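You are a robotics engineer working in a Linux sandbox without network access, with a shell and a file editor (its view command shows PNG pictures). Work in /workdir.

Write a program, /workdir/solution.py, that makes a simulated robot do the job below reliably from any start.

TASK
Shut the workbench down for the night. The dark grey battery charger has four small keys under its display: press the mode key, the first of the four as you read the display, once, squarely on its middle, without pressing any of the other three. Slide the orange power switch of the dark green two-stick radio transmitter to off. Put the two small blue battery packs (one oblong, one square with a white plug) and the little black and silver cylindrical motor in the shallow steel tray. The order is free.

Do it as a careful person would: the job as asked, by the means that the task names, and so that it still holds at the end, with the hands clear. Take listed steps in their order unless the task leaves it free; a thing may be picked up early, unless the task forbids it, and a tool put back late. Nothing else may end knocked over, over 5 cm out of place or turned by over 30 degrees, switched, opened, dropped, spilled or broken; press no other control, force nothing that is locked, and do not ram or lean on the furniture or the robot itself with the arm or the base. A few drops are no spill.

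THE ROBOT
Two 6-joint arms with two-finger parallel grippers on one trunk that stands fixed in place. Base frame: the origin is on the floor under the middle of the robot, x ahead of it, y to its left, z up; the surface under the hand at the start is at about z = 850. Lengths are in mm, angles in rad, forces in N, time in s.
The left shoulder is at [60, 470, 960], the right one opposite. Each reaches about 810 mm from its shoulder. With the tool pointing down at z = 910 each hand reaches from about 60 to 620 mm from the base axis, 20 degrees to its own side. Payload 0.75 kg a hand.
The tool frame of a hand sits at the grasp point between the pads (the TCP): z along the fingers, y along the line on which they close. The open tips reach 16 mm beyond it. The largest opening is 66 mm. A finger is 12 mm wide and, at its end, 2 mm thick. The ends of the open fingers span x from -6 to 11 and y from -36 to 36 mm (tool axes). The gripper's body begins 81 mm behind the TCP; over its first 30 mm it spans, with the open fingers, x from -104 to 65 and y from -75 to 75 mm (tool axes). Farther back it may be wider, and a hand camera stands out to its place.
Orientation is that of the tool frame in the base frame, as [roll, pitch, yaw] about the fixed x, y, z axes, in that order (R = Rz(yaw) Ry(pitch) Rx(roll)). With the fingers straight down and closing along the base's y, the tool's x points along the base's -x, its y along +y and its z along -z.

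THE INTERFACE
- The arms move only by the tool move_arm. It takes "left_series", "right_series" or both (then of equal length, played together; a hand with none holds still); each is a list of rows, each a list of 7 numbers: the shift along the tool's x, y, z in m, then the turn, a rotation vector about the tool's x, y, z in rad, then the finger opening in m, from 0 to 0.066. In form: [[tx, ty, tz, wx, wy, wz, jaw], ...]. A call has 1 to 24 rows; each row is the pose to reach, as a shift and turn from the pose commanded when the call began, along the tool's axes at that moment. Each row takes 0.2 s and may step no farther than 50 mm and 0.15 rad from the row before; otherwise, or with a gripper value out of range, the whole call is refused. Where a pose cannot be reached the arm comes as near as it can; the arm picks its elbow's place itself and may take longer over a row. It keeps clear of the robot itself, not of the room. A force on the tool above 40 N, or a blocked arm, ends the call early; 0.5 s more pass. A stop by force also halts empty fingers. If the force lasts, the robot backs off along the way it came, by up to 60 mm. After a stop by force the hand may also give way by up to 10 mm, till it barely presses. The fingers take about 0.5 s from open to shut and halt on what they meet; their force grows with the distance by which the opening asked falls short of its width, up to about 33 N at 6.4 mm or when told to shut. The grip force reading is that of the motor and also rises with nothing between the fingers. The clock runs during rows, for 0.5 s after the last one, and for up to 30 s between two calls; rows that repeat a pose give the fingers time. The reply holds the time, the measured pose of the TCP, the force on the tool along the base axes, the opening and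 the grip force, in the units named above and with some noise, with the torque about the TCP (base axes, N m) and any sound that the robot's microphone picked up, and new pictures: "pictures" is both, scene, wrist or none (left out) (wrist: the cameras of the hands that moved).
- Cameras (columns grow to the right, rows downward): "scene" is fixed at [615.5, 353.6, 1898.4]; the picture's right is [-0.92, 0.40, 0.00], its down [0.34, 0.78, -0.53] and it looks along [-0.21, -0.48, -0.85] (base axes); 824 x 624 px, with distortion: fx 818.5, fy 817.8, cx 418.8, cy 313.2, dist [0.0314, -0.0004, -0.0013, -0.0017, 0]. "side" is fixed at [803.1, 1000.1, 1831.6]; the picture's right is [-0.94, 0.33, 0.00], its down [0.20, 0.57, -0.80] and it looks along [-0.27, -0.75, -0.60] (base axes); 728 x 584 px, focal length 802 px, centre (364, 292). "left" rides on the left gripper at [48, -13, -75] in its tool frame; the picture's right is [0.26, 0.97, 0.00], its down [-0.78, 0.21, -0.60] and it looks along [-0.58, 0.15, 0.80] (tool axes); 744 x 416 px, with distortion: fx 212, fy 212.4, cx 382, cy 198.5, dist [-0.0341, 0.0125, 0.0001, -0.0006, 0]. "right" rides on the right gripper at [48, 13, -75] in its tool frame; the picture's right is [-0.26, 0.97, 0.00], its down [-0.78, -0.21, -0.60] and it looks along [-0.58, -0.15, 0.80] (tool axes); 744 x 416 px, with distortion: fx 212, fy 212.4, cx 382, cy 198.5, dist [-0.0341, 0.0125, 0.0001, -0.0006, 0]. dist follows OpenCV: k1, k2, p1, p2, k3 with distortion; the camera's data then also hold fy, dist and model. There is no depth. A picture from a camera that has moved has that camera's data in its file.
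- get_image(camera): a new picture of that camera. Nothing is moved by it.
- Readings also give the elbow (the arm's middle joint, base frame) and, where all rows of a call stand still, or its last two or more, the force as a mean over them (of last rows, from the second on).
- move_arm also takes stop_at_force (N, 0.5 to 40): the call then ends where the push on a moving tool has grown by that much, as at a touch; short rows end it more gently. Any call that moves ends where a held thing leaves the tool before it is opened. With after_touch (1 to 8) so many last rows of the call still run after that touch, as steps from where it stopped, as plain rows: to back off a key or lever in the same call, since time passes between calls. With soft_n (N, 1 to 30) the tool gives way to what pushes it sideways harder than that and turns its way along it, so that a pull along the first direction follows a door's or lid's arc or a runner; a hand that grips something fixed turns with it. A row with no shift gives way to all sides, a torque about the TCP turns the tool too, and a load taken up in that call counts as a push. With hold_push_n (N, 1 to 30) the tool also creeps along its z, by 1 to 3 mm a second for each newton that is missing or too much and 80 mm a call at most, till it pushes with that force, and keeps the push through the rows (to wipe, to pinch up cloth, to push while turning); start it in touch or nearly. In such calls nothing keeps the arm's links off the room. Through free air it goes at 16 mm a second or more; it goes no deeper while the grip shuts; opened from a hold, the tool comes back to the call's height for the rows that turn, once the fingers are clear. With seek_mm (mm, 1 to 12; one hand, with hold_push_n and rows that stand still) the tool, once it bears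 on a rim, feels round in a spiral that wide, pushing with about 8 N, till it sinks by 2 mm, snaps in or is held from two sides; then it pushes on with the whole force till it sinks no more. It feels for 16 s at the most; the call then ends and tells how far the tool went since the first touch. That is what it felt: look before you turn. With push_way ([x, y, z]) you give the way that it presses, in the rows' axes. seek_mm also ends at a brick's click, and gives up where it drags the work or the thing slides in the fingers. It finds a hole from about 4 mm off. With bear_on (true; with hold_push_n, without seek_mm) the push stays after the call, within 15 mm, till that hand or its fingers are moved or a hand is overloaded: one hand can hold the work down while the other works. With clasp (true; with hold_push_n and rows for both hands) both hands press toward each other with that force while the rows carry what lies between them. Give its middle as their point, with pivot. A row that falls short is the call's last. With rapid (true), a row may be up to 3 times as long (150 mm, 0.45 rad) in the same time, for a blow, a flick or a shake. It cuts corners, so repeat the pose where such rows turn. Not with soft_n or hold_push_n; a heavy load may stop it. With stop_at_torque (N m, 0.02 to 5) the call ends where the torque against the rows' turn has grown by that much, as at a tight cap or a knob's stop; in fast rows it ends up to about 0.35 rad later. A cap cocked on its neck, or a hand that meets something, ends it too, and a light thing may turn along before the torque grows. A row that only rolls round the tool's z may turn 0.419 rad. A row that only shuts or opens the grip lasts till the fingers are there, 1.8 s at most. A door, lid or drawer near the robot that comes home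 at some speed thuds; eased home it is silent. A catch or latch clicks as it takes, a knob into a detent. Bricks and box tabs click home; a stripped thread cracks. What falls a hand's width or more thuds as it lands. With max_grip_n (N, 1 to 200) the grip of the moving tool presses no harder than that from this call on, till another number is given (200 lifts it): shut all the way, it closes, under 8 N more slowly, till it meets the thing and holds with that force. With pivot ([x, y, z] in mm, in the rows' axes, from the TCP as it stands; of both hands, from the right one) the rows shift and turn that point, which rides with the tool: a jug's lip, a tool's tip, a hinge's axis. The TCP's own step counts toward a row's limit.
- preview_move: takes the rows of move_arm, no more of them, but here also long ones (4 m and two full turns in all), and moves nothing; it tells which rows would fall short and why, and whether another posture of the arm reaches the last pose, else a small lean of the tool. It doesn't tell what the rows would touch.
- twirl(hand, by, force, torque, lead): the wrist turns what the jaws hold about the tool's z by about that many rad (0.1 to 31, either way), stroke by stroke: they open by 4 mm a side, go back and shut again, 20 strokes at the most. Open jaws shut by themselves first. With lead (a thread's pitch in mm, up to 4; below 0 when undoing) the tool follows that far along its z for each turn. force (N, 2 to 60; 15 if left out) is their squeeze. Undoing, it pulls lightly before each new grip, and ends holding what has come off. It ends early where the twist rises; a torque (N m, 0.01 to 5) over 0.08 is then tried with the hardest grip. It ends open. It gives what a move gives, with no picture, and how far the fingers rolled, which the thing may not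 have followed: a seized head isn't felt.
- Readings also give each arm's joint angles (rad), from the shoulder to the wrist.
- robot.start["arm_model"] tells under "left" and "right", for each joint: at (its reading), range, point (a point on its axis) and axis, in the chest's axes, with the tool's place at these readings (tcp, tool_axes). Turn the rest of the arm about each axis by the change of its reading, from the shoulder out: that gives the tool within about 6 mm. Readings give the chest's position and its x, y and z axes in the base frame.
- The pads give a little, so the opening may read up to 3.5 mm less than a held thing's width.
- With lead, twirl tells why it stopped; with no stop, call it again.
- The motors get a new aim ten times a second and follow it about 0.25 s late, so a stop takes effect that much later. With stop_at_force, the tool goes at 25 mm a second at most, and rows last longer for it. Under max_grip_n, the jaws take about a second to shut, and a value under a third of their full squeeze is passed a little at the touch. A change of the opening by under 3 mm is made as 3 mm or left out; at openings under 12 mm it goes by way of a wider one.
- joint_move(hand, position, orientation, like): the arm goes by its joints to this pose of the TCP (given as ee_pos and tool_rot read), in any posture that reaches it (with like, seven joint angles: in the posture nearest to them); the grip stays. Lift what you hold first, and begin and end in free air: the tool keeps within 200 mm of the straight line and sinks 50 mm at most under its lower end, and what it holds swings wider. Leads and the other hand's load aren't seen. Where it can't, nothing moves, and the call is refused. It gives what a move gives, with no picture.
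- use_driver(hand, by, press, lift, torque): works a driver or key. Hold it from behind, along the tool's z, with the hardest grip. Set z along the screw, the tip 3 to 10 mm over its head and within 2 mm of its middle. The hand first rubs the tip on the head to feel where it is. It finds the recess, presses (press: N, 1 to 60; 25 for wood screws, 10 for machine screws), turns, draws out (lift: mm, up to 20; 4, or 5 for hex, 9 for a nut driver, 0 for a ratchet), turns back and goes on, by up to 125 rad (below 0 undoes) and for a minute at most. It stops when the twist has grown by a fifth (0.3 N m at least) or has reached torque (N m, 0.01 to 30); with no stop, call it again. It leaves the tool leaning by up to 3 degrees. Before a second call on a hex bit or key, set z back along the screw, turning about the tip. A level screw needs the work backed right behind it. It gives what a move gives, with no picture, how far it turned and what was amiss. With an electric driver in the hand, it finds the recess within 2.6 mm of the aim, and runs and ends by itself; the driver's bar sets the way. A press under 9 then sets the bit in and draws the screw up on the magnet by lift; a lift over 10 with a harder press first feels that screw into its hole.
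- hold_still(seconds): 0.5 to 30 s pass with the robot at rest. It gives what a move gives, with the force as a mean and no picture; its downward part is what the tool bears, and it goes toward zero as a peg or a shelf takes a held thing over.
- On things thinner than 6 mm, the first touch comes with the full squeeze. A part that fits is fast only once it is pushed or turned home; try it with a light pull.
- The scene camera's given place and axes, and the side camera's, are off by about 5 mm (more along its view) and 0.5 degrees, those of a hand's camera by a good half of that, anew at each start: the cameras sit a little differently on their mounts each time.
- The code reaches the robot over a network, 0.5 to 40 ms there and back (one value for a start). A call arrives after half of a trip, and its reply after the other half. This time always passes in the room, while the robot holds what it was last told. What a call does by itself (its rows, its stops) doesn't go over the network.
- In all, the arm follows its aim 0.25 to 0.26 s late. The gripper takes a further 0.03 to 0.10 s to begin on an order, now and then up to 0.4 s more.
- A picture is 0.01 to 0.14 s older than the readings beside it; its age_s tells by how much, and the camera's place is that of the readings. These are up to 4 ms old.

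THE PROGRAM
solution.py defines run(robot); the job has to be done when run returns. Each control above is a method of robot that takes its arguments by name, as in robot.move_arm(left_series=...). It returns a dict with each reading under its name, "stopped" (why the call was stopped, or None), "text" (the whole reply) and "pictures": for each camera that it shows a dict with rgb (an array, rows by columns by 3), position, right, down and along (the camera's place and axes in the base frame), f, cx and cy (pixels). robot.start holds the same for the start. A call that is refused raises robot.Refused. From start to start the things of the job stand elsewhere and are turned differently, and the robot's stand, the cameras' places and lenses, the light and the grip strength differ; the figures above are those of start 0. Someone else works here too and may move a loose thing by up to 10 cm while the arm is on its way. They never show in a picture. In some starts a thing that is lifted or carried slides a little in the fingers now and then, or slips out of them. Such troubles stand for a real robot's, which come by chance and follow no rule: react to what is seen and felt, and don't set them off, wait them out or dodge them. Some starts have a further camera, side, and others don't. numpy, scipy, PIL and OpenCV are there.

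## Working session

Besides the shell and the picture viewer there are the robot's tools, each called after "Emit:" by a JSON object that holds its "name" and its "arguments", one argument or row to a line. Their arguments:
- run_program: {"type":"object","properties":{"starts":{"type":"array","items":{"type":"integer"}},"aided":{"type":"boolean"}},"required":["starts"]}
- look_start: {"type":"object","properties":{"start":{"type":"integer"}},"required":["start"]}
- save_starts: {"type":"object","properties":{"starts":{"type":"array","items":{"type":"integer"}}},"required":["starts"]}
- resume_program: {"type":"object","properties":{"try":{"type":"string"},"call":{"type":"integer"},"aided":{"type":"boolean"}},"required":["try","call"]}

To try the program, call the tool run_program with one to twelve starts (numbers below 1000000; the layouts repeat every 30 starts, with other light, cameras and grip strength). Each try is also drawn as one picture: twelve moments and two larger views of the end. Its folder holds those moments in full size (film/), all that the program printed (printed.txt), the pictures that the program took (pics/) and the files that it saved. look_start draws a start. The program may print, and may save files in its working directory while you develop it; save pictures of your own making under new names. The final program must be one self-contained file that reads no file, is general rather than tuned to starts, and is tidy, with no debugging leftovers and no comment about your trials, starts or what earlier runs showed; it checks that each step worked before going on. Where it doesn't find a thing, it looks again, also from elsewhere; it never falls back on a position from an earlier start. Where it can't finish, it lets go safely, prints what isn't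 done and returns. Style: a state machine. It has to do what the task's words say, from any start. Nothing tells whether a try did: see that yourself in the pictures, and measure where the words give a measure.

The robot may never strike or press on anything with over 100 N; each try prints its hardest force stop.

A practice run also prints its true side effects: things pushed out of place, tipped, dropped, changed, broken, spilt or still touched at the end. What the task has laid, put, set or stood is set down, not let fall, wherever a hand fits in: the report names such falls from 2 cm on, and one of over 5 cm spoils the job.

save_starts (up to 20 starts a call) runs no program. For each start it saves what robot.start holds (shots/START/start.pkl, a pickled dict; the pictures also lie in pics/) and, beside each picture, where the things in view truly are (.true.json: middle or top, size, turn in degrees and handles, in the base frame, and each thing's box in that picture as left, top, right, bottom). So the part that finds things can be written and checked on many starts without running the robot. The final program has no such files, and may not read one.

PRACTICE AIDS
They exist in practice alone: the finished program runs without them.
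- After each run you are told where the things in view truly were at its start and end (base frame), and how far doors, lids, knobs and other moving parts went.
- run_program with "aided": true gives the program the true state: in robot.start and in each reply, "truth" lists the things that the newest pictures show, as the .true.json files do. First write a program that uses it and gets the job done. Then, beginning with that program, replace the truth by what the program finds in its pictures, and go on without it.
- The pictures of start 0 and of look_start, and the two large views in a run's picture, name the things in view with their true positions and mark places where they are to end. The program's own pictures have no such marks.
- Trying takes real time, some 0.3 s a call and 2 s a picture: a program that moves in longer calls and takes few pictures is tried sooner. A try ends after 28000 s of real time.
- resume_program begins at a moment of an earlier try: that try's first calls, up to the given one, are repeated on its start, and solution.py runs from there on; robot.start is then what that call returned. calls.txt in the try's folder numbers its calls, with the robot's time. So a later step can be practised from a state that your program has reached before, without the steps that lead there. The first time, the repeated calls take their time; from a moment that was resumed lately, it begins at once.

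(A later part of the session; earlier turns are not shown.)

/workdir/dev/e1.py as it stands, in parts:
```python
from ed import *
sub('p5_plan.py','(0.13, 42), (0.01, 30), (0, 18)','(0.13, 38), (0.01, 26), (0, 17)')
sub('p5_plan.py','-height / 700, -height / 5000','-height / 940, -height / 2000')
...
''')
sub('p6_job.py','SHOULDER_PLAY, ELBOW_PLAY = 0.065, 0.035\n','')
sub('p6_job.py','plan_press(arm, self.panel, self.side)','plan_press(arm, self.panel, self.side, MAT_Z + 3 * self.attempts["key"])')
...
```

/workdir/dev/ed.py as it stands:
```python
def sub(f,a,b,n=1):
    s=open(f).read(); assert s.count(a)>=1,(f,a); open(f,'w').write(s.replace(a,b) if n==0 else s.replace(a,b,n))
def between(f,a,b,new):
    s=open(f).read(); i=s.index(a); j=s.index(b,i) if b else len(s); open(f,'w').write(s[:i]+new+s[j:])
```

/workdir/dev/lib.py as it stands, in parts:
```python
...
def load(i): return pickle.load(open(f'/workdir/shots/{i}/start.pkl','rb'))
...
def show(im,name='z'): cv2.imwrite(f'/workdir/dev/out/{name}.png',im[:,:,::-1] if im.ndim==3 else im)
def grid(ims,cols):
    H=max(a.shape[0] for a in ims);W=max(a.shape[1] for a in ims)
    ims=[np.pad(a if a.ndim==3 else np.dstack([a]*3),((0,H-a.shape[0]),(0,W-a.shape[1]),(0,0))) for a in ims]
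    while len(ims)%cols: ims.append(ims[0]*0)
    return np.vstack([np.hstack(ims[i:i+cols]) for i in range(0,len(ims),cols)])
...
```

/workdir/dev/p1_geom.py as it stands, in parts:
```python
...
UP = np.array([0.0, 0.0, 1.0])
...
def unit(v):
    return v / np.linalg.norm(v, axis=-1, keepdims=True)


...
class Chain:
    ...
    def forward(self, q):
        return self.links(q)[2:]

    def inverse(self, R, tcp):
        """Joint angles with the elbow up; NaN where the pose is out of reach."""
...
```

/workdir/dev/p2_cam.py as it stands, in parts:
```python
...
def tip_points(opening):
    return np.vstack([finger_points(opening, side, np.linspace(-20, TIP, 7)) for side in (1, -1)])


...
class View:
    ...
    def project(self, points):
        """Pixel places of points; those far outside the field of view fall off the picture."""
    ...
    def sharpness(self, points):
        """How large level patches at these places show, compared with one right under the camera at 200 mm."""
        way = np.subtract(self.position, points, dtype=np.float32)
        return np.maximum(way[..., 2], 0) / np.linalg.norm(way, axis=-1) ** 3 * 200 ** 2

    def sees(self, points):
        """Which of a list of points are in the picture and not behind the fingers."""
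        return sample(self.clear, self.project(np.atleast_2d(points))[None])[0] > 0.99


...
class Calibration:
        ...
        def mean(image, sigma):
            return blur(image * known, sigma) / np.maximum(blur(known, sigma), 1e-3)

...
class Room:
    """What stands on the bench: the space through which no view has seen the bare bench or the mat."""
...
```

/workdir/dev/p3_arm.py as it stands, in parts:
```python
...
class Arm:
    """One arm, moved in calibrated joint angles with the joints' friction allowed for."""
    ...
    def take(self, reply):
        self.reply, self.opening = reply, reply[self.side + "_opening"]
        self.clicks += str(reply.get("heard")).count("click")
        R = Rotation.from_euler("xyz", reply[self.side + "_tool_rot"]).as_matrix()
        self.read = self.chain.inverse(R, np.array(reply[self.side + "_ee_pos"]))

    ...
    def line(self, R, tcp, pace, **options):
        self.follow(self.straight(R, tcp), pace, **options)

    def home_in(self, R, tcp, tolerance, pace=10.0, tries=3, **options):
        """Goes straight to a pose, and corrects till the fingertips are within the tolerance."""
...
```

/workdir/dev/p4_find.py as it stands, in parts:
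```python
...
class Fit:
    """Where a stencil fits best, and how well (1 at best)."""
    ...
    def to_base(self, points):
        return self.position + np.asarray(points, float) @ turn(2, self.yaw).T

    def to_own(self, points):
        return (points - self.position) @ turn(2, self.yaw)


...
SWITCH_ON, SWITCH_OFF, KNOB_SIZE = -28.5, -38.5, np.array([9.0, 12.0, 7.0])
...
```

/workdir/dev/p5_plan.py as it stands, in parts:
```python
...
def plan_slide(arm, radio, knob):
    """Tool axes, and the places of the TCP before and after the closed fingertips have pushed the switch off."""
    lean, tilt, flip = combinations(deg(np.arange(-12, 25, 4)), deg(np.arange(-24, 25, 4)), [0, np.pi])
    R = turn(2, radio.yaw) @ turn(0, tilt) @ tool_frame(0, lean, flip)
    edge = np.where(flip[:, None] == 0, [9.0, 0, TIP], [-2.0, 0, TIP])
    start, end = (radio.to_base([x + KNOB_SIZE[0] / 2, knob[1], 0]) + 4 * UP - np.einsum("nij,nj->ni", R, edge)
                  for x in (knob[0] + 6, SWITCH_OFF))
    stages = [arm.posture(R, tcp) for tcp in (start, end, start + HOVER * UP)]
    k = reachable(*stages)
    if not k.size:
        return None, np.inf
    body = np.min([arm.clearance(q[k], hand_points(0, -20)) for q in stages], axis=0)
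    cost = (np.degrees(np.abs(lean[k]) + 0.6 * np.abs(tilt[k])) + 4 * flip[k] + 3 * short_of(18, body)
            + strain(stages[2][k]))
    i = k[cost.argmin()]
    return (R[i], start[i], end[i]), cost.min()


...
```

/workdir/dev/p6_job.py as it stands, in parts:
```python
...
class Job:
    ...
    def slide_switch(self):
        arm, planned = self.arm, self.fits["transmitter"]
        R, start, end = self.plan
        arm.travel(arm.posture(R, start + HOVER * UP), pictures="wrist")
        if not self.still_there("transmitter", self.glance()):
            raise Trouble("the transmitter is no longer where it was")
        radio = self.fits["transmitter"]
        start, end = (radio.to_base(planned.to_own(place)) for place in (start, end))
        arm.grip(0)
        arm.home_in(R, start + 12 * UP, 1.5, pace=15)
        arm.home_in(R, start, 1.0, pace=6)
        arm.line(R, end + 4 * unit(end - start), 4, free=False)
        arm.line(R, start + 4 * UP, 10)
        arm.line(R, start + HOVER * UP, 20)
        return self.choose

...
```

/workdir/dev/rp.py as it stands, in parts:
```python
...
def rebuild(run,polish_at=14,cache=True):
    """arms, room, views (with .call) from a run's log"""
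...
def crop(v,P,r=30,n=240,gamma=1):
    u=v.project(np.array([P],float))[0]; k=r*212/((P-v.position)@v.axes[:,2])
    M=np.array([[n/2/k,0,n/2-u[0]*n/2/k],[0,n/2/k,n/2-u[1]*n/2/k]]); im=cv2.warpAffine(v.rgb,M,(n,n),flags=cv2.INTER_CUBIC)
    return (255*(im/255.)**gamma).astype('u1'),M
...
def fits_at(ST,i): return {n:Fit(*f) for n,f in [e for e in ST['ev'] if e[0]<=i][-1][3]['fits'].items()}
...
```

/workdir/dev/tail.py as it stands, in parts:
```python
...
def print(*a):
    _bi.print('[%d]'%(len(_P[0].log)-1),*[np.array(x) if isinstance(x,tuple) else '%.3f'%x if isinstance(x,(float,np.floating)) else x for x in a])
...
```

Emit:
{"name": "run_program", "arguments": {
  "starts": [106,107,109,110,112,114]
}}

```text
start 106: the program ran to its end; ended at 351 s after 117 calls; force stops 0; side effects: none; picture: runs/070_start106/film.png
truly, at the start (base frame, mm): charger mode key middle [759.0, -312.0, 883.0], slid to -0.0 (shut 0.0, open 1.0); radio power switch middle [492.0, 130.0, 892.0], slid to 10.0 (shut 0.0, open 10.0); flat battery pack middle [256.0, -107.0, 856.0], turned 130.0 degrees; steel parts tray top [506.0, -100.0, 852.0], turned -90.0 degrees; small battery pack middle [356.0, 2.0, 855.0], turned 172.0 degrees; brushless motor middle [338.0, -267.0, 858.0], turned -104.0 degrees; charger minus key middle [761.0, -330.0, 883.0], slid to -0.0 (shut 0.0, open 1.0); charger plus key middle [764.0, -348.0, 883.0], slid to -0.0 (shut 0.0, open 1.0); charger start key middle [766.0, -365.0, 883.0], slid to -0.0 (shut 0.0, open 1.0); steering stick middle [520.0, 84.0, 913.0], turned to 0.0 degrees (shut 0.0, open 25.0); throttle stick middle [520.0, 176.0, 913.0], turned to -0.0 degrees (shut 0.0, open 25.0); radio transmitter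 middle [520.0, 130.0, 869.0], turned -90.0 degrees; steel parts tray middle [506.0, -100.0, 860.0], turned -90.0 degrees; front left wheel middle [581.0, -482.0, 938.0], turned to -0.0 degrees (shut 0.0, open 360.0)
truly, at the end (base frame, mm): charger mode key middle [759.0, -312.0, 883.0], slid to -0.0 (shut 0.0, open 1.0); radio power switch middle [478.0, 130.0, 892.0], slid to -0.0 (shut 0.0, open 10.0); flat battery pack middle [496.0, -129.0, 858.0], turned 82.0 degrees; steel parts tray top [506.0, -100.0, 852.0], turned -90.0 degrees; small battery pack middle [502.0, -65.0, 857.0], turned -157.0 degrees; brushless motor middle [512.0, -94.0, 860.0], turned -59.0 degrees; charger minus key middle [761.0, -330.0, 883.0], slid to -0.0 (shut 0.0, open 1.0); charger plus key middle [764.0, -348.0, 883.0], slid to -0.0 (shut 0.0, open 1.0); charger start key middle [766.0, -365.0, 883.0], slid to -0.0 (shut 0.0, open 1.0); front left wheel middle [581.0, -482.0, 938.0], turned to -0.0 degrees (shut 0.0, open 360.0); front right wheel middle [581.0, -380.0, 966.0], turned to -0.0 degrees (shut 0.0, open 360.0); charge lead socket middle [594.0, -584.0, 857.0], turned 49.0 degrees; motor lead middle [593.0, -537.0, 856.0], turned -90.0 degrees
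truly, parts that move: charger mode key slides from 0 (shut) to 1 (open) mm: -0 at the start, -0 to 1.2 on the way, -0 at the end; radio power switch slides from 0 (shut) to 10 (open) mm: 10 at the start, -0 to 10 on the way, -0 at the end; charger minus key slides from 0 (shut) to 1 (open) mm: -0 at the start, -0 to -0 on the way, -0 at the end; charger plus key slides from 0 (shut) to 1 (open) mm: -0 at the start, -0 to -0 on the way, -0 at the end; charger start key slides from 0 (shut) to 1 (open) mm: -0 at the start, -0 to -0 on the way, -0 at the end; steering stick turns from 0 (shut) to 25 (open) degrees: 0 at the start, 0 to 0 on the way, 0 at the end; throttle stick turns from 0 (shut) to 25 (open) degrees: -0 at the start, -0 to -0 on the way, -0 at the end; front left wheel turns from 0 (shut) to 360 (open) degrees: -0 at the start, -0 to -0 on the way, -0 at the end
[32] moved square pack
[32] square pack: it is no longer where it was
[78] in tray obl 0.89 squ 0.81 mot 0.64
[81] knob [-28.2   0.2]
[93] knob [-38.    0.2]
[106] panel [ 755.8 -310.4  883.6] 9 0.38
[106] aim [ 0.7  0.  15.4] [ 41 -40  59 -94  84 -30]
[107] heard: click
[107] press [ 0.1 -2.2 -0.5]
[114] in tray obl 0.87 squ 0.81 mot 0.62
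[117] The workbench is shut down.
[117] cpu 81 mem 518

start 107: the program ran to its end; ended at 346 s after 111 calls; force stops 0; side effects: none; picture: runs/070_start107/film.png
truly, at the start (base frame, mm): charger mode key middle [758.0, -262.0, 883.0], slid to -0.0 (shut 0.0, open 1.0); radio power switch middle [452.0, 180.0, 892.0], slid to 10.0 (shut 0.0, open 10.0); flat battery pack middle [370.0, -147.0, 856.0], turned 7.0 degrees; steel parts tray top [466.0, -50.0, 852.0], turned -90.0 degrees; small battery pack middle [330.0, 60.0, 855.0], turned 155.0 degrees; brushless motor middle [412.0, -220.0, 858.0], turned 92.0 degrees; charger minus key middle [761.0, -280.0, 883.0], slid to -0.0 (shut 0.0, open 1.0); charger plus key middle [764.0, -298.0, 883.0], slid to -0.0 (shut 0.0, open 1.0); charger start key middle [766.0, -316.0, 883.0], slid to -0.0 (shut 0.0, open 1.0); steering stick middle [480.0, 134.0, 913.0], turned to 0.0 degrees (shut 0.0, open 25.0); throttle stick middle [480.0, 226.0, 913.0], turned to -0.0 degrees (shut 0.0, open 25.0); radio transmitter middle [480.0, 180.0, 869.0], turned -90.0 degrees; steel parts tray middle [466.0, -50.0, 860.0], turned -90.0 degrees; front left wheel middle [581.0, -432.0, 938.0], turned to -0.0 degrees (shut 0.0, open 360.0)
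truly, at the end (base frame, mm): charger mode key middle [758.0, -262.0, 883.0], slid to -0.0 (shut 0.0, open 1.0); radio power switch middle [440.0, 180.0, 892.0], slid to -0.0 (shut 0.0, open 10.0); flat battery pack middle [465.0, -80.0, 858.0], turned -98.0 degrees; steel parts tray top [466.0, -50.0, 852.0], turned -90.0 degrees; small battery pack middle [467.0, -20.0, 857.0], turned 172.0 degrees; brushless motor middle [485.0, -54.0, 860.0], turned 90.0 degrees; charger minus key middle [761.0, -280.0, 883.0], slid to -0.0 (shut 0.0, open 1.0); charger plus key middle [764.0, -298.0, 883.0], slid to -0.0 (shut 0.0, open 1.0); charger start key middle [766.0, -316.0, 883.0], slid to -0.0 (shut 0.0, open 1.0); front left wheel middle [581.0, -432.0, 938.0], turned to -0.0 degrees (shut 0.0, open 360.0); left steering knuckle middle [581.0, -422.0, 941.0], turned to 0.0 degrees (shut 0.0, open 28.0); steering tie rod middle [566.0, -383.0, 957.0], turned to -0.0 degrees (shut 0.0, open 30.0); charge lead socket middle [594.0, -534.0, 857.0], turned 49.0 degrees; right steering knuckle middle [581.0, -341.0, 963.0], turned to 0.0 degrees (shut 0.0, open 28.0); motor lead middle [592.0, -487.0, 856.0], turned -90.0 degrees; front right wheel middle [581.0, -330.0, 966.0], turned to -0.0 degrees (shut 0.0, open 360.0)
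truly, parts that move: charger mode key slides from 0 (shut) to 1 (open) mm: -0 at the start, -0 to 1.2 on the way, -0 at the end; radio power switch slides from 0 (shut) to 10 (open) mm: 10 at the start, -0 to 10 on the way, -0 at the end; charger minus key slides from 0 (shut) to 1 (open) mm: -0 at the start, -0 to -0 on the way, -0 at the end; charger plus key slides from 0 (shut) to 1 (open) mm: -0 at the start, -0 to -0 on the way, -0 at the end; charger start key slides from 0 (shut) to 1 (open) mm: -0 at the start, -0 to -0 on the way, -0 at the end; steering stick turns from 0 (shut) to 25 (open) degrees: 0 at the start, 0 to 0 on the way, 0 at the end; throttle stick turns from 0 (shut) to 25 (open) degrees: -0 at the start, -0 to -0 on the way, -0 at the end; front left wheel turns from 0 (shut) to 360 (open) degrees: -0 at the start, -0 to -0 on the way, -0 at the end
[78] in tray obl 0.86 mot 0.62 squ 0.79
[81] knob [-29.    0.5]
[92] knob [-38.    0.5]
[101] panel [ 757.9 -265.3  882.3] 8 0.27
[103] aim [-0.6  0.2 12.8] [ 45 -39  61 -98  74 -48]
[104] heard: click
[104] press [-0.8 -1.7 -0.7]
[109] in tray obl 0.86 mot 0.62 squ 0.78
[111] The workbench is shut down.
[111] cpu 79 mem 508

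start 109: the program ran to its end; ended at 356 s after 111 calls; force stops 0; side effects: none; picture: runs/070_start109/film.png
truly, at the start (base frame, mm): charger mode key middle [758.0, -362.0, 883.0], slid to -0.0 (shut 0.0, open 1.0); radio power switch middle [406.0, 116.0, 892.0], slid to 10.0 (shut 0.0, open 10.0); flat battery pack middle [310.0, -54.0, 856.0], turned -15.0 degrees; steel parts tray top [420.0, -114.0, 852.0], turned -90.0 degrees; small battery pack middle [276.0, 1.0, 855.0], turned 169.0 degrees; brushless motor middle [503.0, -187.0, 858.0], turned 11.0 degrees; charger minus key middle [761.0, -380.0, 883.0], slid to -0.0 (shut 0.0, open 1.0); charger plus key middle [764.0, -398.0, 883.0], slid to -0.0 (shut 0.0, open 1.0); charger start key middle [766.0, -416.0, 883.0], slid to -0.0 (shut 0.0, open 1.0); steering stick middle [434.0, 70.0, 913.0], turned to 0.0 degrees (shut 0.0, open 25.0); throttle stick middle [434.0, 162.0, 913.0], turned to -0.0 degrees (shut 0.0, open 25.0); radio transmitter middle [434.0, 116.0, 869.0], turned -90.0 degrees; steel parts tray middle [420.0, -114.0, 860.0], turned -90.0 degrees; cleaning brush middle [580.0, 186.0, 867.0], turned -10.0 degrees; front left wheel middle [581.0, -532.0, 938.0], turned to -0.0 degrees (shut 0.0, open 360.0)
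truly, at the end (base frame, mm): charger mode key middle [758.0, -362.0, 883.0], slid to -0.0 (shut 0.0, open 1.0); radio power switch middle [393.0, 116.0, 892.0], slid to 0.9 (shut 0.0, open 10.0); flat battery pack middle [423.0, -141.0, 858.0], turned -90.0 degrees; steel parts tray top [420.0, -114.0, 852.0], turned -90.0 degrees; small battery pack middle [426.0, -84.0, 857.0], turned 169.0 degrees; brushless motor middle [408.0, -107.0, 860.0], turned 147.0 degrees; charger minus key middle [761.0, -380.0, 883.0], slid to -0.0 (shut 0.0, open 1.0); charger plus key middle [764.0, -398.0, 883.0], slid to -0.0 (shut 0.0, open 1.0); charger start key middle [766.0, -416.0, 883.0], slid to -0.0 (shut 0.0, open 1.0); front left wheel middle [581.0, -532.0, 938.0], turned to -0.0 degrees (shut 0.0, open 360.0); front right wheel middle [581.0, -430.0, 966.0], turned to -0.0 degrees (shut 0.0, open 360.0); charge lead socket middle [594.0, -634.0, 857.0], turned 49.0 degrees; motor lead middle [592.0, -587.0, 856.0], turned -90.0 degrees
truly, parts that move: charger mode key slides from 0 (shut) to 1 (open) mm: -0 at the start, -0 to 1.2 on the way, -0 at the end; radio power switch slides from 0 (shut) to 10 (open) mm: 10 at the start, 0.9 to 10 on the way, 0.9 at the end; charger minus key slides from 0 (shut) to 1 (open) mm: -0 at the start, -0 to -0 on the way, -0 at the end; charger plus key slides from 0 (shut) to 1 (open) mm: -0 at the start, -0 to -0 on the way, -0 at the end; charger start key slides from 0 (shut) to 1 (open) mm: -0 at the start, -0 to -0 on the way, -0 at the end; steering stick turns from 0 (shut) to 25 (open) degrees: 0 at the start, 0 to 0 on the way, 0 at the end; throttle stick turns from 0 (shut) to 25 (open) degrees: -0 at the start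, -0 to -0 on the way, -0 at the end; front left wheel turns from 0 (shut) to 360 (open) degrees: -0 at the start, -0 to -0 on the way, -0 at the end
[32] moved square pack
[32] square pack: it is no longer where it was
[76] in tray squ 0.81 mot 0.62 obl 0.89
[79] knob [-28.5   0.2]
[93] knob [-37.8   0. ]
[102] panel [ 763.1 -361.6  884. ] 8 0.26
[103] aim [-0.  -0.5 14.4] [ 33 -40  58 -89  86 -33]
[104] heard: click
[104] press [ 0.8 -1.2 -1. ]
[109] in tray squ 0.80 mot 0.62 obl 0.89
[111] The workbench is shut down.
[111] cpu 82 mem 511

start 110: the program ran to its end; ended at 333 s after 108 calls; force stops 0; side effects: none; picture: runs/070_start110/film.png
truly, at the start (base frame, mm): charger mode key middle [758.0, -262.0, 883.0], slid to -0.0 (shut 0.0, open 1.0); radio power switch middle [406.0, 223.0, 892.0], slid to 10.0 (shut 0.0, open 10.0); flat battery pack middle [261.0, -113.0, 856.0], turned -74.0 degrees; steel parts tray top [420.0, -7.0, 852.0], turned -90.0 degrees; small battery pack middle [289.0, 72.0, 855.0], turned -127.0 degrees; brushless motor middle [414.0, -180.0, 858.0], turned -9.0 degrees; charger minus key middle [761.0, -280.0, 883.0], slid to -0.0 (shut 0.0, open 1.0); charger plus key middle [764.0, -298.0, 883.0], slid to -0.0 (shut 0.0, open 1.0); charger start key middle [766.0, -316.0, 883.0], slid to -0.0 (shut 0.0, open 1.0); steering stick middle [434.0, 177.0, 913.0], turned to 0.0 degrees (shut 0.0, open 25.0); steel parts tray middle [420.0, -7.0, 860.0], turned -90.0 degrees; radio transmitter middle [434.0, 223.0, 869.0], turned -90.0 degrees; throttle stick middle [434.0, 269.0, 913.0], turned to -0.0 degrees (shut 0.0, open 25.0); front left wheel middle [581.0, -432.0, 938.0], turned to -0.0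 degrees (shut 0.0, open 360.0); cleaning brush middle [580.0, 293.0, 867.0], turned -10.0 degrees; charge lead socket middle [594.0, -534.0, 857.0], turned 49.0 degrees
truly, at the end (base frame, mm): charger mode key middle [758.0, -262.0, 883.0], slid to -0.0 (shut 0.0, open 1.0); radio power switch middle [392.0, 223.0, 892.0], slid to -0.0 (shut 0.0, open 10.0); flat battery pack middle [421.0, -36.0, 858.0], turned -103.0 degrees; steel parts tray top [420.0, -7.0, 852.0], turned -90.0 degrees; small battery pack middle [414.0, 27.0, 857.0], turned -158.0 degrees; brushless motor middle [427.0, 0.0, 860.0], turned -54.0 degrees; charger minus key middle [761.0, -280.0, 883.0], slid to -0.0 (shut 0.0, open 1.0); charger plus key middle [764.0, -298.0, 883.0], slid to -0.0 (shut 0.0, open 1.0); charger start key middle [766.0, -316.0, 883.0], slid to -0.0 (shut 0.0, open 1.0); front left wheel middle [581.0, -432.0, 938.0], turned to -0.0 degrees (shut 0.0, open 360.0); throttle stick middle [430.0, 269.0, 913.0], turned to 0.0 degrees (shut 0.0, open 25.0); charge lead socket middle [594.0, -534.0, 857.0], turned 49.0 degrees
truly, parts that move: charger mode key slides from 0 (shut) to 1 (open) mm: -0 at the start, -0 to 1.2 on the way, -0 at the end; radio power switch slides from 0 (shut) to 10 (open) mm: 10 at the start, -0 to 10 on the way, -0 at the end; charger minus key slides from 0 (shut) to 1 (open) mm: -0 at the start, -0 to -0 on the way, -0 at the end; charger plus key slides from 0 (shut) to 1 (open) mm: -0 at the start, -0 to -0 on the way, -0 at the end; charger start key slides from 0 (shut) to 1 (open) mm: -0 at the start, -0 to -0 on the way, -0 at the end; steering stick turns from 0 (shut) to 25 (open) degrees: 0 at the start, 0 to 0 on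 the way, 0 at the end; throttle stick turns from 0 (shut) to 25 (open) degrees: -0 at the start, -0 to -0 on the way, 0 at the end; front left wheel turns from 0 (shut) to 360 (open) degrees: -0 at the start, -0 to -0 on the way, -0 at the end
[78] in tray squ 0.81 obl 0.86 mot 0.64
[81] knob [-29.    0.2]
[91] knob [-38.   0.]
[99] panel [ 765.3 -259.   881.6] 8 0.37
[100] aim [-0.   0.4 15.5] [ 44 -38  57 -93  69 -38]
[101] heard: click
[101] press [ 1.3  0.6 -0.4]
[107] in tray squ 0.81 obl 0.89 mot 0.63
[108] The workbench is shut down.
[108] cpu 80 mem 497

start 112: the program ran to its end; ended at 329 s after 105 calls; force stops 0; side effects: none; picture: runs/070_start112/film.png
truly, at the start (base frame, mm): charger mode key middle [759.0, -212.0, 883.0], slid to -0.0 (shut 0.0, open 1.0); radio power switch middle [406.0, 100.0, 892.0], slid to 10.0 (shut 0.0, open 10.0); flat battery pack middle [248.0, -242.0, 856.0], turned 14.0 degrees; steel parts tray top [420.0, -130.0, 852.0], turned -90.0 degrees; small battery pack middle [299.0, -116.0, 855.0], turned 99.0 degrees; brushless motor middle [323.0, -216.0, 858.0], turned 120.0 degrees; charger minus key middle [761.0, -230.0, 883.0], slid to -0.0 (shut 0.0, open 1.0); charger plus key middle [764.0, -248.0, 883.0], slid to -0.0 (shut 0.0, open 1.0); charger start key middle [766.0, -265.0, 883.0], slid to -0.0 (shut 0.0, open 1.0); steering stick middle [434.0, 54.0, 913.0], turned to 0.0 degrees (shut 0.0, open 25.0); throttle stick middle [434.0, 146.0, 913.0], turned to -0.0 degrees (shut 0.0, open 25.0); radio transmitter middle [434.0, 100.0, 869.0], turned -90.0 degrees; steel parts tray middle [420.0, -130.0, 860.0], turned -90.0 degrees; front right wheel middle [581.0, -280.0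, 966.0], turned to -0.0 degrees (shut 0.0, open 360.0); steering tie rod middle [566.0, -332.0, 957.0], turned to -0.0 degrees (shut 0.0, open 30.0); cleaning brush middle [580.0, 170.0, 867.0], turned -10.0 degrees
truly, at the end (base frame, mm): charger mode key middle [759.0, -212.0, 883.0], slid to -0.0 (shut 0.0, open 1.0); radio power switch middle [394.0, 100.0, 892.0], slid to -0.0 (shut 0.0, open 10.0); flat battery pack middle [412.0, -161.0, 858.0], turned 90.0 degrees; steel parts tray top [420.0, -130.0, 852.0], turned -90.0 degrees; small battery pack middle [428.0, -101.0, 857.0], turned 173.0 degrees; brushless motor middle [439.0, -135.0, 860.0], turned 90.0 degrees; charger minus key middle [761.0, -230.0, 883.0], slid to -0.0 (shut 0.0, open 1.0); charger plus key middle [764.0, -248.0, 883.0], slid to -0.0 (shut 0.0, open 1.0); charger start key middle [766.0, -265.0, 883.0], slid to -0.0 (shut 0.0, open 1.0); front left wheel middle [581.0, -382.0, 938.0], turned to -0.0 degrees (shut 0.0, open 360.0); steering tie rod middle [566.0, -332.0, 957.0], turned to -0.0 degrees (shut 0.0, open 30.0); charge lead socket middle [594.0, -484.0, 857.0], turned 49.0 degrees; steering servo arm middle [573.0, -334.0, 962.0], turned to 0.0 degrees (shut 0.0, open 30.0)
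truly, parts that move: charger mode key slides from 0 (shut) to 1 (open) mm: -0 at the start, -0 to 1.2 on the way, -0 at the end; radio power switch slides from 0 (shut) to 10 (open) mm: 10 at the start, -0 to 10 on the way, -0 at the end; charger minus key slides from 0 (shut) to 1 (open) mm: -0 at the start, -0 to -0 on the way, -0 at the end; charger plus key slides from 0 (shut) to 1 (open) mm: -0 at the start, -0 to -0 on the way, -0 at the end; charger start key slides from 0 (shut) to 1 (open) mm: -0 at the start, -0 to -0 on the way, -0 at the end; steering stick turns from 0 (shut) to 25 (open) degrees: 0 at the start, 0 to 0 on the way, 0 at the end; throttle stick turns from 0 (shut) to 25 (open) degrees: -0 at the start, -0 to 0.1 on the way, 0.1 at the end; front right wheel turns from 0 (shut) to 360 (open) degrees: -0 at the start, -0 to -0 on the way, -0 at the end
[67] in tray mot 0.66 squ 0.85 obl 0.89
[70] knob [-28.5   0.2]
[83] knob [-38.   -0.2]
[95] panel [ 758.8 -204.7  884.2] 8 0.20
[98] aim [ 0.4 -0.5  8.2] [  53  -29   46 -107   72  131]
[99] heard: click
[99] press [-0.1 -1.9 -0.8]
[104] in tray mot 0.66 squ 0.83 obl 0.88
[105] The workbench is shut down.
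[105] cpu 78 mem 510

start 114: the program ran to its end; ended at 325 s after 100 calls; force stops 0; side effects: none; picture: runs/070_start114/film.png
truly, at the start (base frame, mm): charger mode key middle [759.0, -262.0, 883.0], slid to -0.0 (shut 0.0, open 1.0); radio power switch middle [406.0, 118.0, 892.0], slid to 10.0 (shut 0.0, open 10.0); flat battery pack middle [330.0, -182.0, 856.0], turned -130.0 degrees; steel parts tray top [420.0, -112.0, 852.0], turned -90.0 degrees; small battery pack middle [332.0, -31.0, 855.0], turned 18.0 degrees; brushless motor middle [453.0, -248.0, 858.0], turned -65.0 degrees; charger minus key middle [761.0, -280.0, 883.0], slid to -0.0 (shut 0.0, open 1.0); charger plus key middle [764.0, -298.0, 883.0], slid to -0.0 (shut 0.0, open 1.0); charger start key middle [766.0, -315.0, 883.0], slid to -0.0 (shut 0.0, open 1.0); front right wheel middle [581.0, -330.0, 966.0], turned to -0.0 degrees (shut 0.0, open 360.0); right steering knuckle middle [581.0, -340.0, 963.0], turned to 0.0 degrees (shut 0.0, open 28.0); steering tie rod middle [566.0, -382.0, 957.0], turned to -0.0 degrees (shut 0.0, open 30.0); steel parts tray middle [420.0, -112.0, 860.0], turned -90.0 degrees; left steering knuckle middle [581.0, -422.0, 941.0], turned to 0.0 degrees (shut 0.0, open 28.0); front left wheel middle [581.0, -432.0, 938.0], turned to -0.0 degrees (shut 0.0, open 360.0); cream pack balance plug middle [656.0, -326.0, 988.0], turned -35.0 degrees
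truly, at the end (base frame, mm): charger mode key middle [759.0, -262.0, 883.0], slid to -0.0 (shut 0.0, open 1.0); radio power switch middle [394.0, 118.0, 892.0], slid to -0.0 (shut 0.0, open 10.0); flat battery pack middle [417.0, -145.0, 858.0], turned -130.0 degrees; steel parts tray top [420.0, -112.0, 852.0], turned -90.0 degrees; small battery pack middle [416.0, -82.0, 857.0], turned 3.0 degrees; brushless motor middle [432.0, -112.0, 860.0], turned -50.0 degrees; charger minus key middle [761.0, -280.0, 883.0], slid to -0.0 (shut 0.0, open 1.0); charger plus key middle [764.0, -298.0, 883.0], slid to -0.0 (shut 0.0, open 1.0); charger start key middle [766.0, -315.0, 883.0], slid to -0.0 (shut 0.0, open 1.0); front left wheel middle [581.0, -432.0, 938.0], turned to -0.0 degrees (shut 0.0, open 360.0)
truly, parts that move: charger mode key slides from 0 (shut) to 1 (open) mm: -0 at the start, -0 to 1.2 on the way, -0 at the end; radio power switch slides from 0 (shut) to 10 (open) mm: 10 at the start, -0 to 10 on the way, -0 at the end; charger minus key slides from 0 (shut) to 1 (open) mm: -0 at the start, -0 to -0 on the way, -0 at the end; charger plus key slides from 0 (shut) to 1 (open) mm: -0 at the start, -0 to -0 on the way, -0 at the end; charger start key slides from 0 (shut) to 1 (open) mm: -0 at the start, -0 to -0 on the way, -0 at the end; front right wheel turns from 0 (shut) to 360 (open) degrees: -0 at the start, -0 to -0 on the way, -0 at the end; right steering knuckle turns from 0 (shut) to 28 (open) degrees: 0 at the start, 0 to 0 on the way, 0 at the end; steering tie rod turns from 0 (shut) to 30 (open) degrees: -0 at the start, -0 to -0 on the way, -0 at the end
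[66] in tray obl 0.85 squ 0.80 mot 0.64
[69] knob [-28.5   0.4]
[83] knob [-38.    0.3]
[91] panel [ 761.7 -254.6  879.9] 8 0.33
[92] aim [ 0.6 -0.7 18.9] [ 46 -36  54 -95  74 -34]
[93] heard: click
[93] press [-0.4 -0.4 -1.5]
[98] in tray obl 0.90 squ 0.80 mot 0.65
[100] The workbench is shut down.
[100] cpu 78 mem 505
```

```bash
cd /workdir/dev; cat > u3.py <<'E'
from rp import *
for run in sys.argv[1:]:
    try: log,ST=pickle.load(open(f'/workdir/runs/{run}/log.pkl','rb'))
    except FileNotFoundError: continue
    class Rb: start=log[0][2]
    ev=ST['ev']
    for k,e in enumerate(ev):
        if e[1]!='slide_switch': continue
        nxt=ev[k+1]; radio=Fit(*nxt[3]['fits']['transmitter']); R,s,en=e[3]['plan']; b=nxt[0]
        side='left' if 'left_series' in log[b][1] else 'right'
        arm=Arm(Rb,side,Room()); arm.error=nxt[3]['err'][side=='left']; out=[]
        for i in (b-3,b-2):
            arm.take(log[i][2]); T=tip_points(0); Rr,t=arm.chain.forward(arm.q); P=radio.to_own(T@Rr.T+t); lo=P[P[:,2]<P[:,2].min()+2]
            out+=[np.r_[lo[:,0].min()-4.5,lo[:,1].mean(),P[:,2].min()],np.array(log[i][2][side+'_contact_force']).round().astype(int)]
        print(run[4:],side[0],*out,R[:,2].round(2)*57)
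E
python u3.py $(cd ../runs; ls -d 057_start52 06[678]_* 070_*)
```

```text
start52 l [-21.4  -0.4   3.4] [-8  8  0] [-38.7   1.9  -1.2] [ 19 -17   1] [  0.   0. -57.]
start60 l [-21.9   0.2   3.4] [ 1 -1 -6] [-39.4   0.5   5.1] [ 19 -18   1] [ -0.  -4. -57.]
start63 l [-22.4  -0.3   4.1] [-16  11  -2] [-39.8   1.    4.4] [ 25 -12   0] [ -0.  -4. -57.]
start64 l [-21.1   0.2   3.2] [-4  4  2] [-39.4   1.3   0. ] [ 20 -24   0] [  8.   -8.  -55.9]
start68 l [-23.2   0.1   4.2] [ 3 -2  6] [-40.1   0.9   0.3] [ 16 -13   0] [  0.   0. -57.]
start69 l [-21.7  -0.2   3.7] [-3  2  3] [-41.1  -0.    0.4] [ 18 -15  -1] [  0.   0. -57.]
start81 l [-22.   -0.7   4.1] [ 6 -3 -6] [-40.3   1.1   5.2] [ 21 -11   1] [  0.  -0. -57.]
start85 l [-22.8   0.3   3.5] [ 5 -2  5] [-41.4   0.2   3.2] [16 -8 -2] [  0.   0. -57.]
start108 l [-21.7  -0.2   3.1] [ 20 -21   2] [-40.1   1.7   3.3] [ 21 -18   0] [  8.   -8.  -55.9]
start113 l [-20.   -0.4   4.5] [ 6 -6 -1] [-38.5  -0.    2.1] [12 -9 -3] [  0.   0. -57.]
start91 l [-22.1   0.1   4.4] [-8  7  1] [-39.9   1.1   1.8] [ 21 -17   0] [  4.  -4. -57.]
start95 l [-21.7   0.7   1.6] [ 16 -12   0] [-40.    1.    2.4] [ 23 -16   0] [  8.   -8.  -55.9]
start96 l [-21.5   0.    4. ] [-17  15  -2] [-40.2   1.7   2.2] [ 21 -15  -1] [  0.   0. -57.]
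start97 l [-21.9   0.5   3.4] [ 6 -6 -4] [-40.    1.1   4.5] [ 17 -15   0] [  0.  -4. -57.]
start100 l [-22.9  -0.2   3.6] [10 -6  1] [-40.4   1.5  -1.3] [17 -9  0] [  0.  -0. -57.]
start101 l [-22.1   0.3   3.7] [ 2 -2  5] [-40.4   1.2   1.5] [ 14 -11  -1] [  0.   0. -57.]
start102 l [-22.2   1.2   3.8] [-4  3  3] [-40.4   2.    1.4] [ 20 -12  -1] [  0.   0. -57.]
start103 l [-22.6  -0.1   4.1] [1 1 4] [-39.9   1.9  -0.1] [ 16 -10   1] [  0.   0. -57.]
start104 l [-21.3   0.3   4.3] [ 7 -5  6] [-40.2   1.4   1.5] [ 22 -16   1] [  0.  -4. -57.]
start105 l [-22.1  -0.9   3.7] [ 6 -5 -2] [-40.3   1.8  -0.4] [ 14 -13  -1] [  0.  -0. -57.]
start106 l [-21.2  -0.2   4.2] [-4  2  2] [-40.5   2.3   0.1] [ 22 -14   1] [  4.   -8.  -56.4]
start107 l [-22.4  -0.3   4.8] [-5  3 -7] [-40.1   0.9   3.4] [ 20 -12   0] [  0.   0. -57.]
start109 l [-22.3   0.9   3.8] [-15  14  -3] [-39.7   1.1   0.3] [ 18 -14   2] [  0.   0. -57.]
start110 l [-21.3  -0.1   3.9] [-7  3 -6] [-41.    2.    0.2] [ 17 -10   0] [  0.   0. -57.]
start112 l [-21.7   0.3   4. ] [ 6 -7  6] [-38.9   2.2  -0.6] [ 19 -17   1] [  0.   0. -57.]
start114 l [-21.5  -0.    4.4] [ 8 -9  0] [-39.8   2.2  -0.5] [ 16 -15   0] [  0.   0. -57.]
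```

```bash
cd /workdir/dev; python - <<'E'
from rp import *
arms,room,V,TT,log,ST=rebuild('070_start109')
radio=fits_at(ST,90)['transmitter']; P=radio.to_base([-20,0,0]); ims=[]
for v in sorted([v for v in V if v.sees(P)[0]],key=lambda v:-v.sharpness(P))[:6]:
    im,M=crop(v,P,55,400,0.7)
    for x in (-20,-10,0,10):
        u=M@np.r_[v.project(radio.to_base([[x,0,0]]))[0],1]; cv2.circle(im,tuple(u.astype(int)),2,(255,0,0),-1)
    cv2.putText(im,'%d'%(v.call),(3,16),0,0.55,(255,255,0),1); ims.append(im)
show(grid(ims,3))
print([e[:2] for e in ST['ev'] if e[0]>75])
E
python s5.py 070_start109 84 92
```

```text
[(76, 'choose'), (76, 'find_switch'), (83, 'slide_switch'), (92, 'choose'), (92, 'find_switch'), (93, 'choose'), (93, 'find_key'), (95, 'plan_key'), (95, 'aim_at_key'), (103, 'press_key'), (104, 'leave_key'), (106, 'check_tray'), (109, 'choose'), (109, 'finish')]
```

View /workdir/dev/out/z.png

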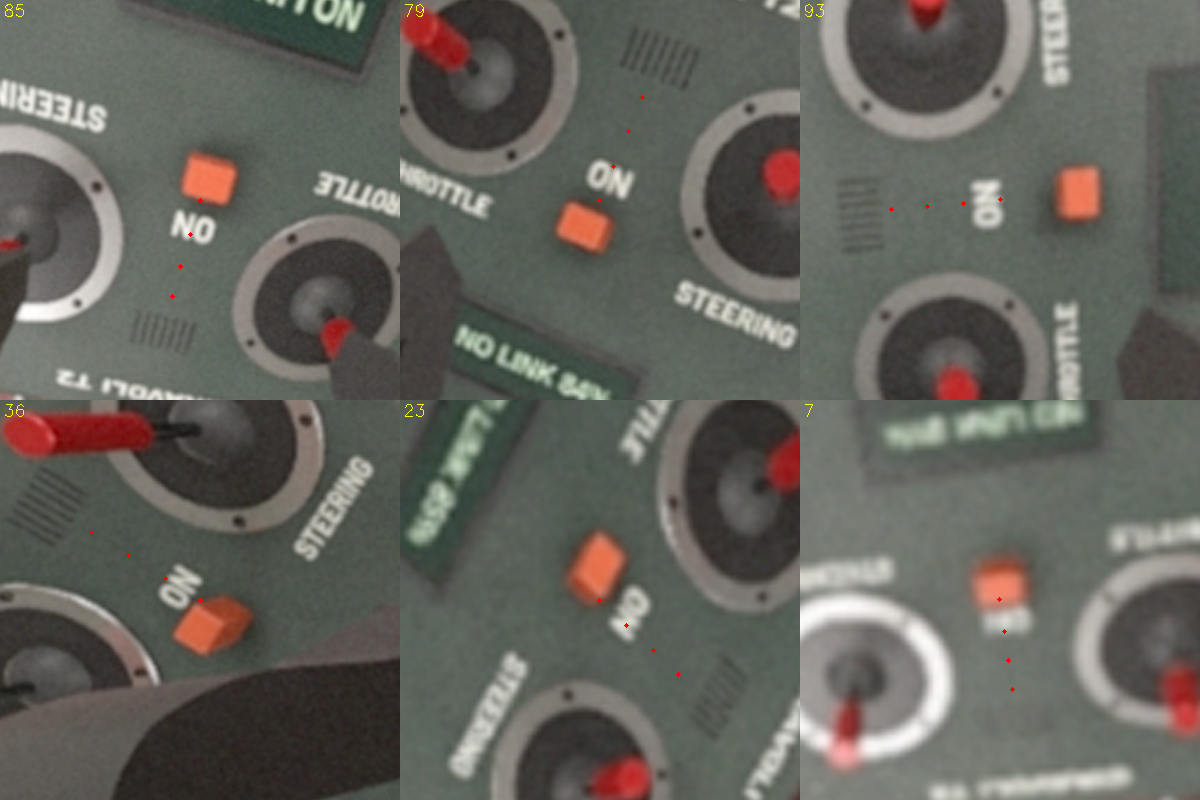

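```bash
cd /workdir/dev; cat > u4.py <<'E'
from rp import *
np.set_printoptions(precision=0,suppress=True,linewidth=190)
for run in sys.argv[1:]:
    log,ST=pickle.load(open(f'/workdir/runs/{run}/log.pkl','rb'))
    class Rb: start=log[0][2]
    ev=ST['ev']
    for k,e in enumerate(ev):
        if e[1]!='slide_switch': continue
        nxt=ev[k+1]; radio=Fit(*nxt[3]['fits']['transmitter']); old=Fit(*e[3]['fits']['transmitter']); R,s,en=e[3]['plan']; b=nxt[0]
        s,en=(radio.to_base(old.to_own(p)) for p in (s,en))
        side='left' if 'left_series' in log[b][1] else 'right'
        arm=Arm(Rb,side,Room()); arm.error=nxt[3]['err'][side=='left']
        arm.take(log[b-3][2]); q0=arm.q; arm.take(log[b-2][2]); q1=arm.q; g=arm.chain.inverse(R,en+4*unit(en-s))
        print(run[4:],'want',(g-q0)*1000,'miss',(q1-g)*1000)
E
python u4.py 057_start52 070_* 068_start10[0345] 066_start6[03]
```

```text
start52 want [-28. -58.  99.  -1. -43. -29.] miss [ 6. 15. -8.  2.  1.  1.]Traceback (most recent call last):
  File "/workdir/dev/u4.py", line 4, in <module>
    log,ST=pickle.load(open(f'/workdir/runs/{run}/log.pkl','rb'))
                       ~~~~^^^^^^^^^^^^^^^^^^^^^^^^^^^^^^^^^^^^^
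FileNotFoundError: [Errno 2] No such file or directory: '/workdir/runs/070_*/log.pkl'
```

```bash
cd /workdir/dev; python u4.py $(cd ../runs; ls -d 070_* 068_start10[0345] 066_start6[03] 067_*)
```

```text
start60 want [-27. -62. 110.   1. -52. -24.] miss [  3.   7. -16.   3.  11.  -9.]
start63 want [-19. -65. 116.  -1. -51. -13.] miss [ 3.  3. -6.  2.  1. -9.]
start108 want [-28. -60. 106.   8. -44. -31.] miss [ 4.  0.  1.  1. -2. -6.]
start113 want [-30. -51.  87.  -3. -32. -26.] miss [  3.  11. -12.   3.   0.  -4.]
start91 want [-24. -64. 115.   2. -55. -27.] miss [  4.  10. -10.  -1.   5.  -4.]
start95 want [-23. -70. 118.   6. -51. -22.] miss [ 2.  8. -9.  1.  2. -8.]
start96 want [-25. -62. 109.  -1. -46. -27.] miss [ 3.  6. -4.  3.  2. -1.]
start97 want [-30. -55.  95.   5. -45. -32.] miss [ 6. -0. -1. -3. -0.  1.]
start100 want [-23. -62. 107.   4. -50. -27.] miss [ 7. 12. -2. -4. -3.  2.]
start103 want [-27. -48.  78.   1. -30. -26.] miss [ 4. 10. -1.  6. -3.  2.]
start104 want [-25. -61. 109.   1. -48. -23.] miss [ 3.  5. -1.  2. -3. -4.]
start105 want [-28. -53.  91.   2. -38. -30.] miss [ 7.  9.  0. -2. -1.  3.]
start106 want [-24. -68. 122.   4. -54. -21.] miss [ 6.  7.  0. -3. -2.  5.]
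start107 want [-22. -57. 100.   0. -43. -24.] miss [ 3.  6. -8.  1.  3. -0.]
start109 want [-29. -53.  90.   2. -41. -26.] miss [  4.  15. -14.   2.   9.  -3.]
start110 want [-28. -51.  79.   3. -26. -28.] miss [ 4.  9.  0.  1. -2.  1.]
start112 want [-30. -51.  89.   3. -37. -32.] miss [ 5. 13. -7.  6.  2. -4.]
start114 want [-29. -50.  87.   1. -35. -27.] miss [ 5. 10. -2.  1. -2. -3.]
```

```bash
cd /workdir/dev; python - <<'E'
from ed import *
sub('p5_plan.py',"for x in (knob[0] + 6, SWITCH_OFF))","for x in (knob[0] + 18, SWITCH_OFF))")
sub('p6_job.py','''        arm.home_in(R, start, 1.0, pace=6)
        arm.line(R, end + 4 * unit(end - start), 4, free=False)
''','''        arm.home_in(R, start + 2 * UP, 1.0, pace=6)
        way = unit(end - start)
        for run_up in (7 * way + 2 * UP, 13 * way):  # takes up the joints' friction, by which the fingertips would sink
            arm.line(R, start + run_up, 4)
        arm.line(R, end + 4 * way, 4, free=False)
''')
E
awk 'length>120' p[1-6]_*.py; ./mk
```

```text
(no output)
```

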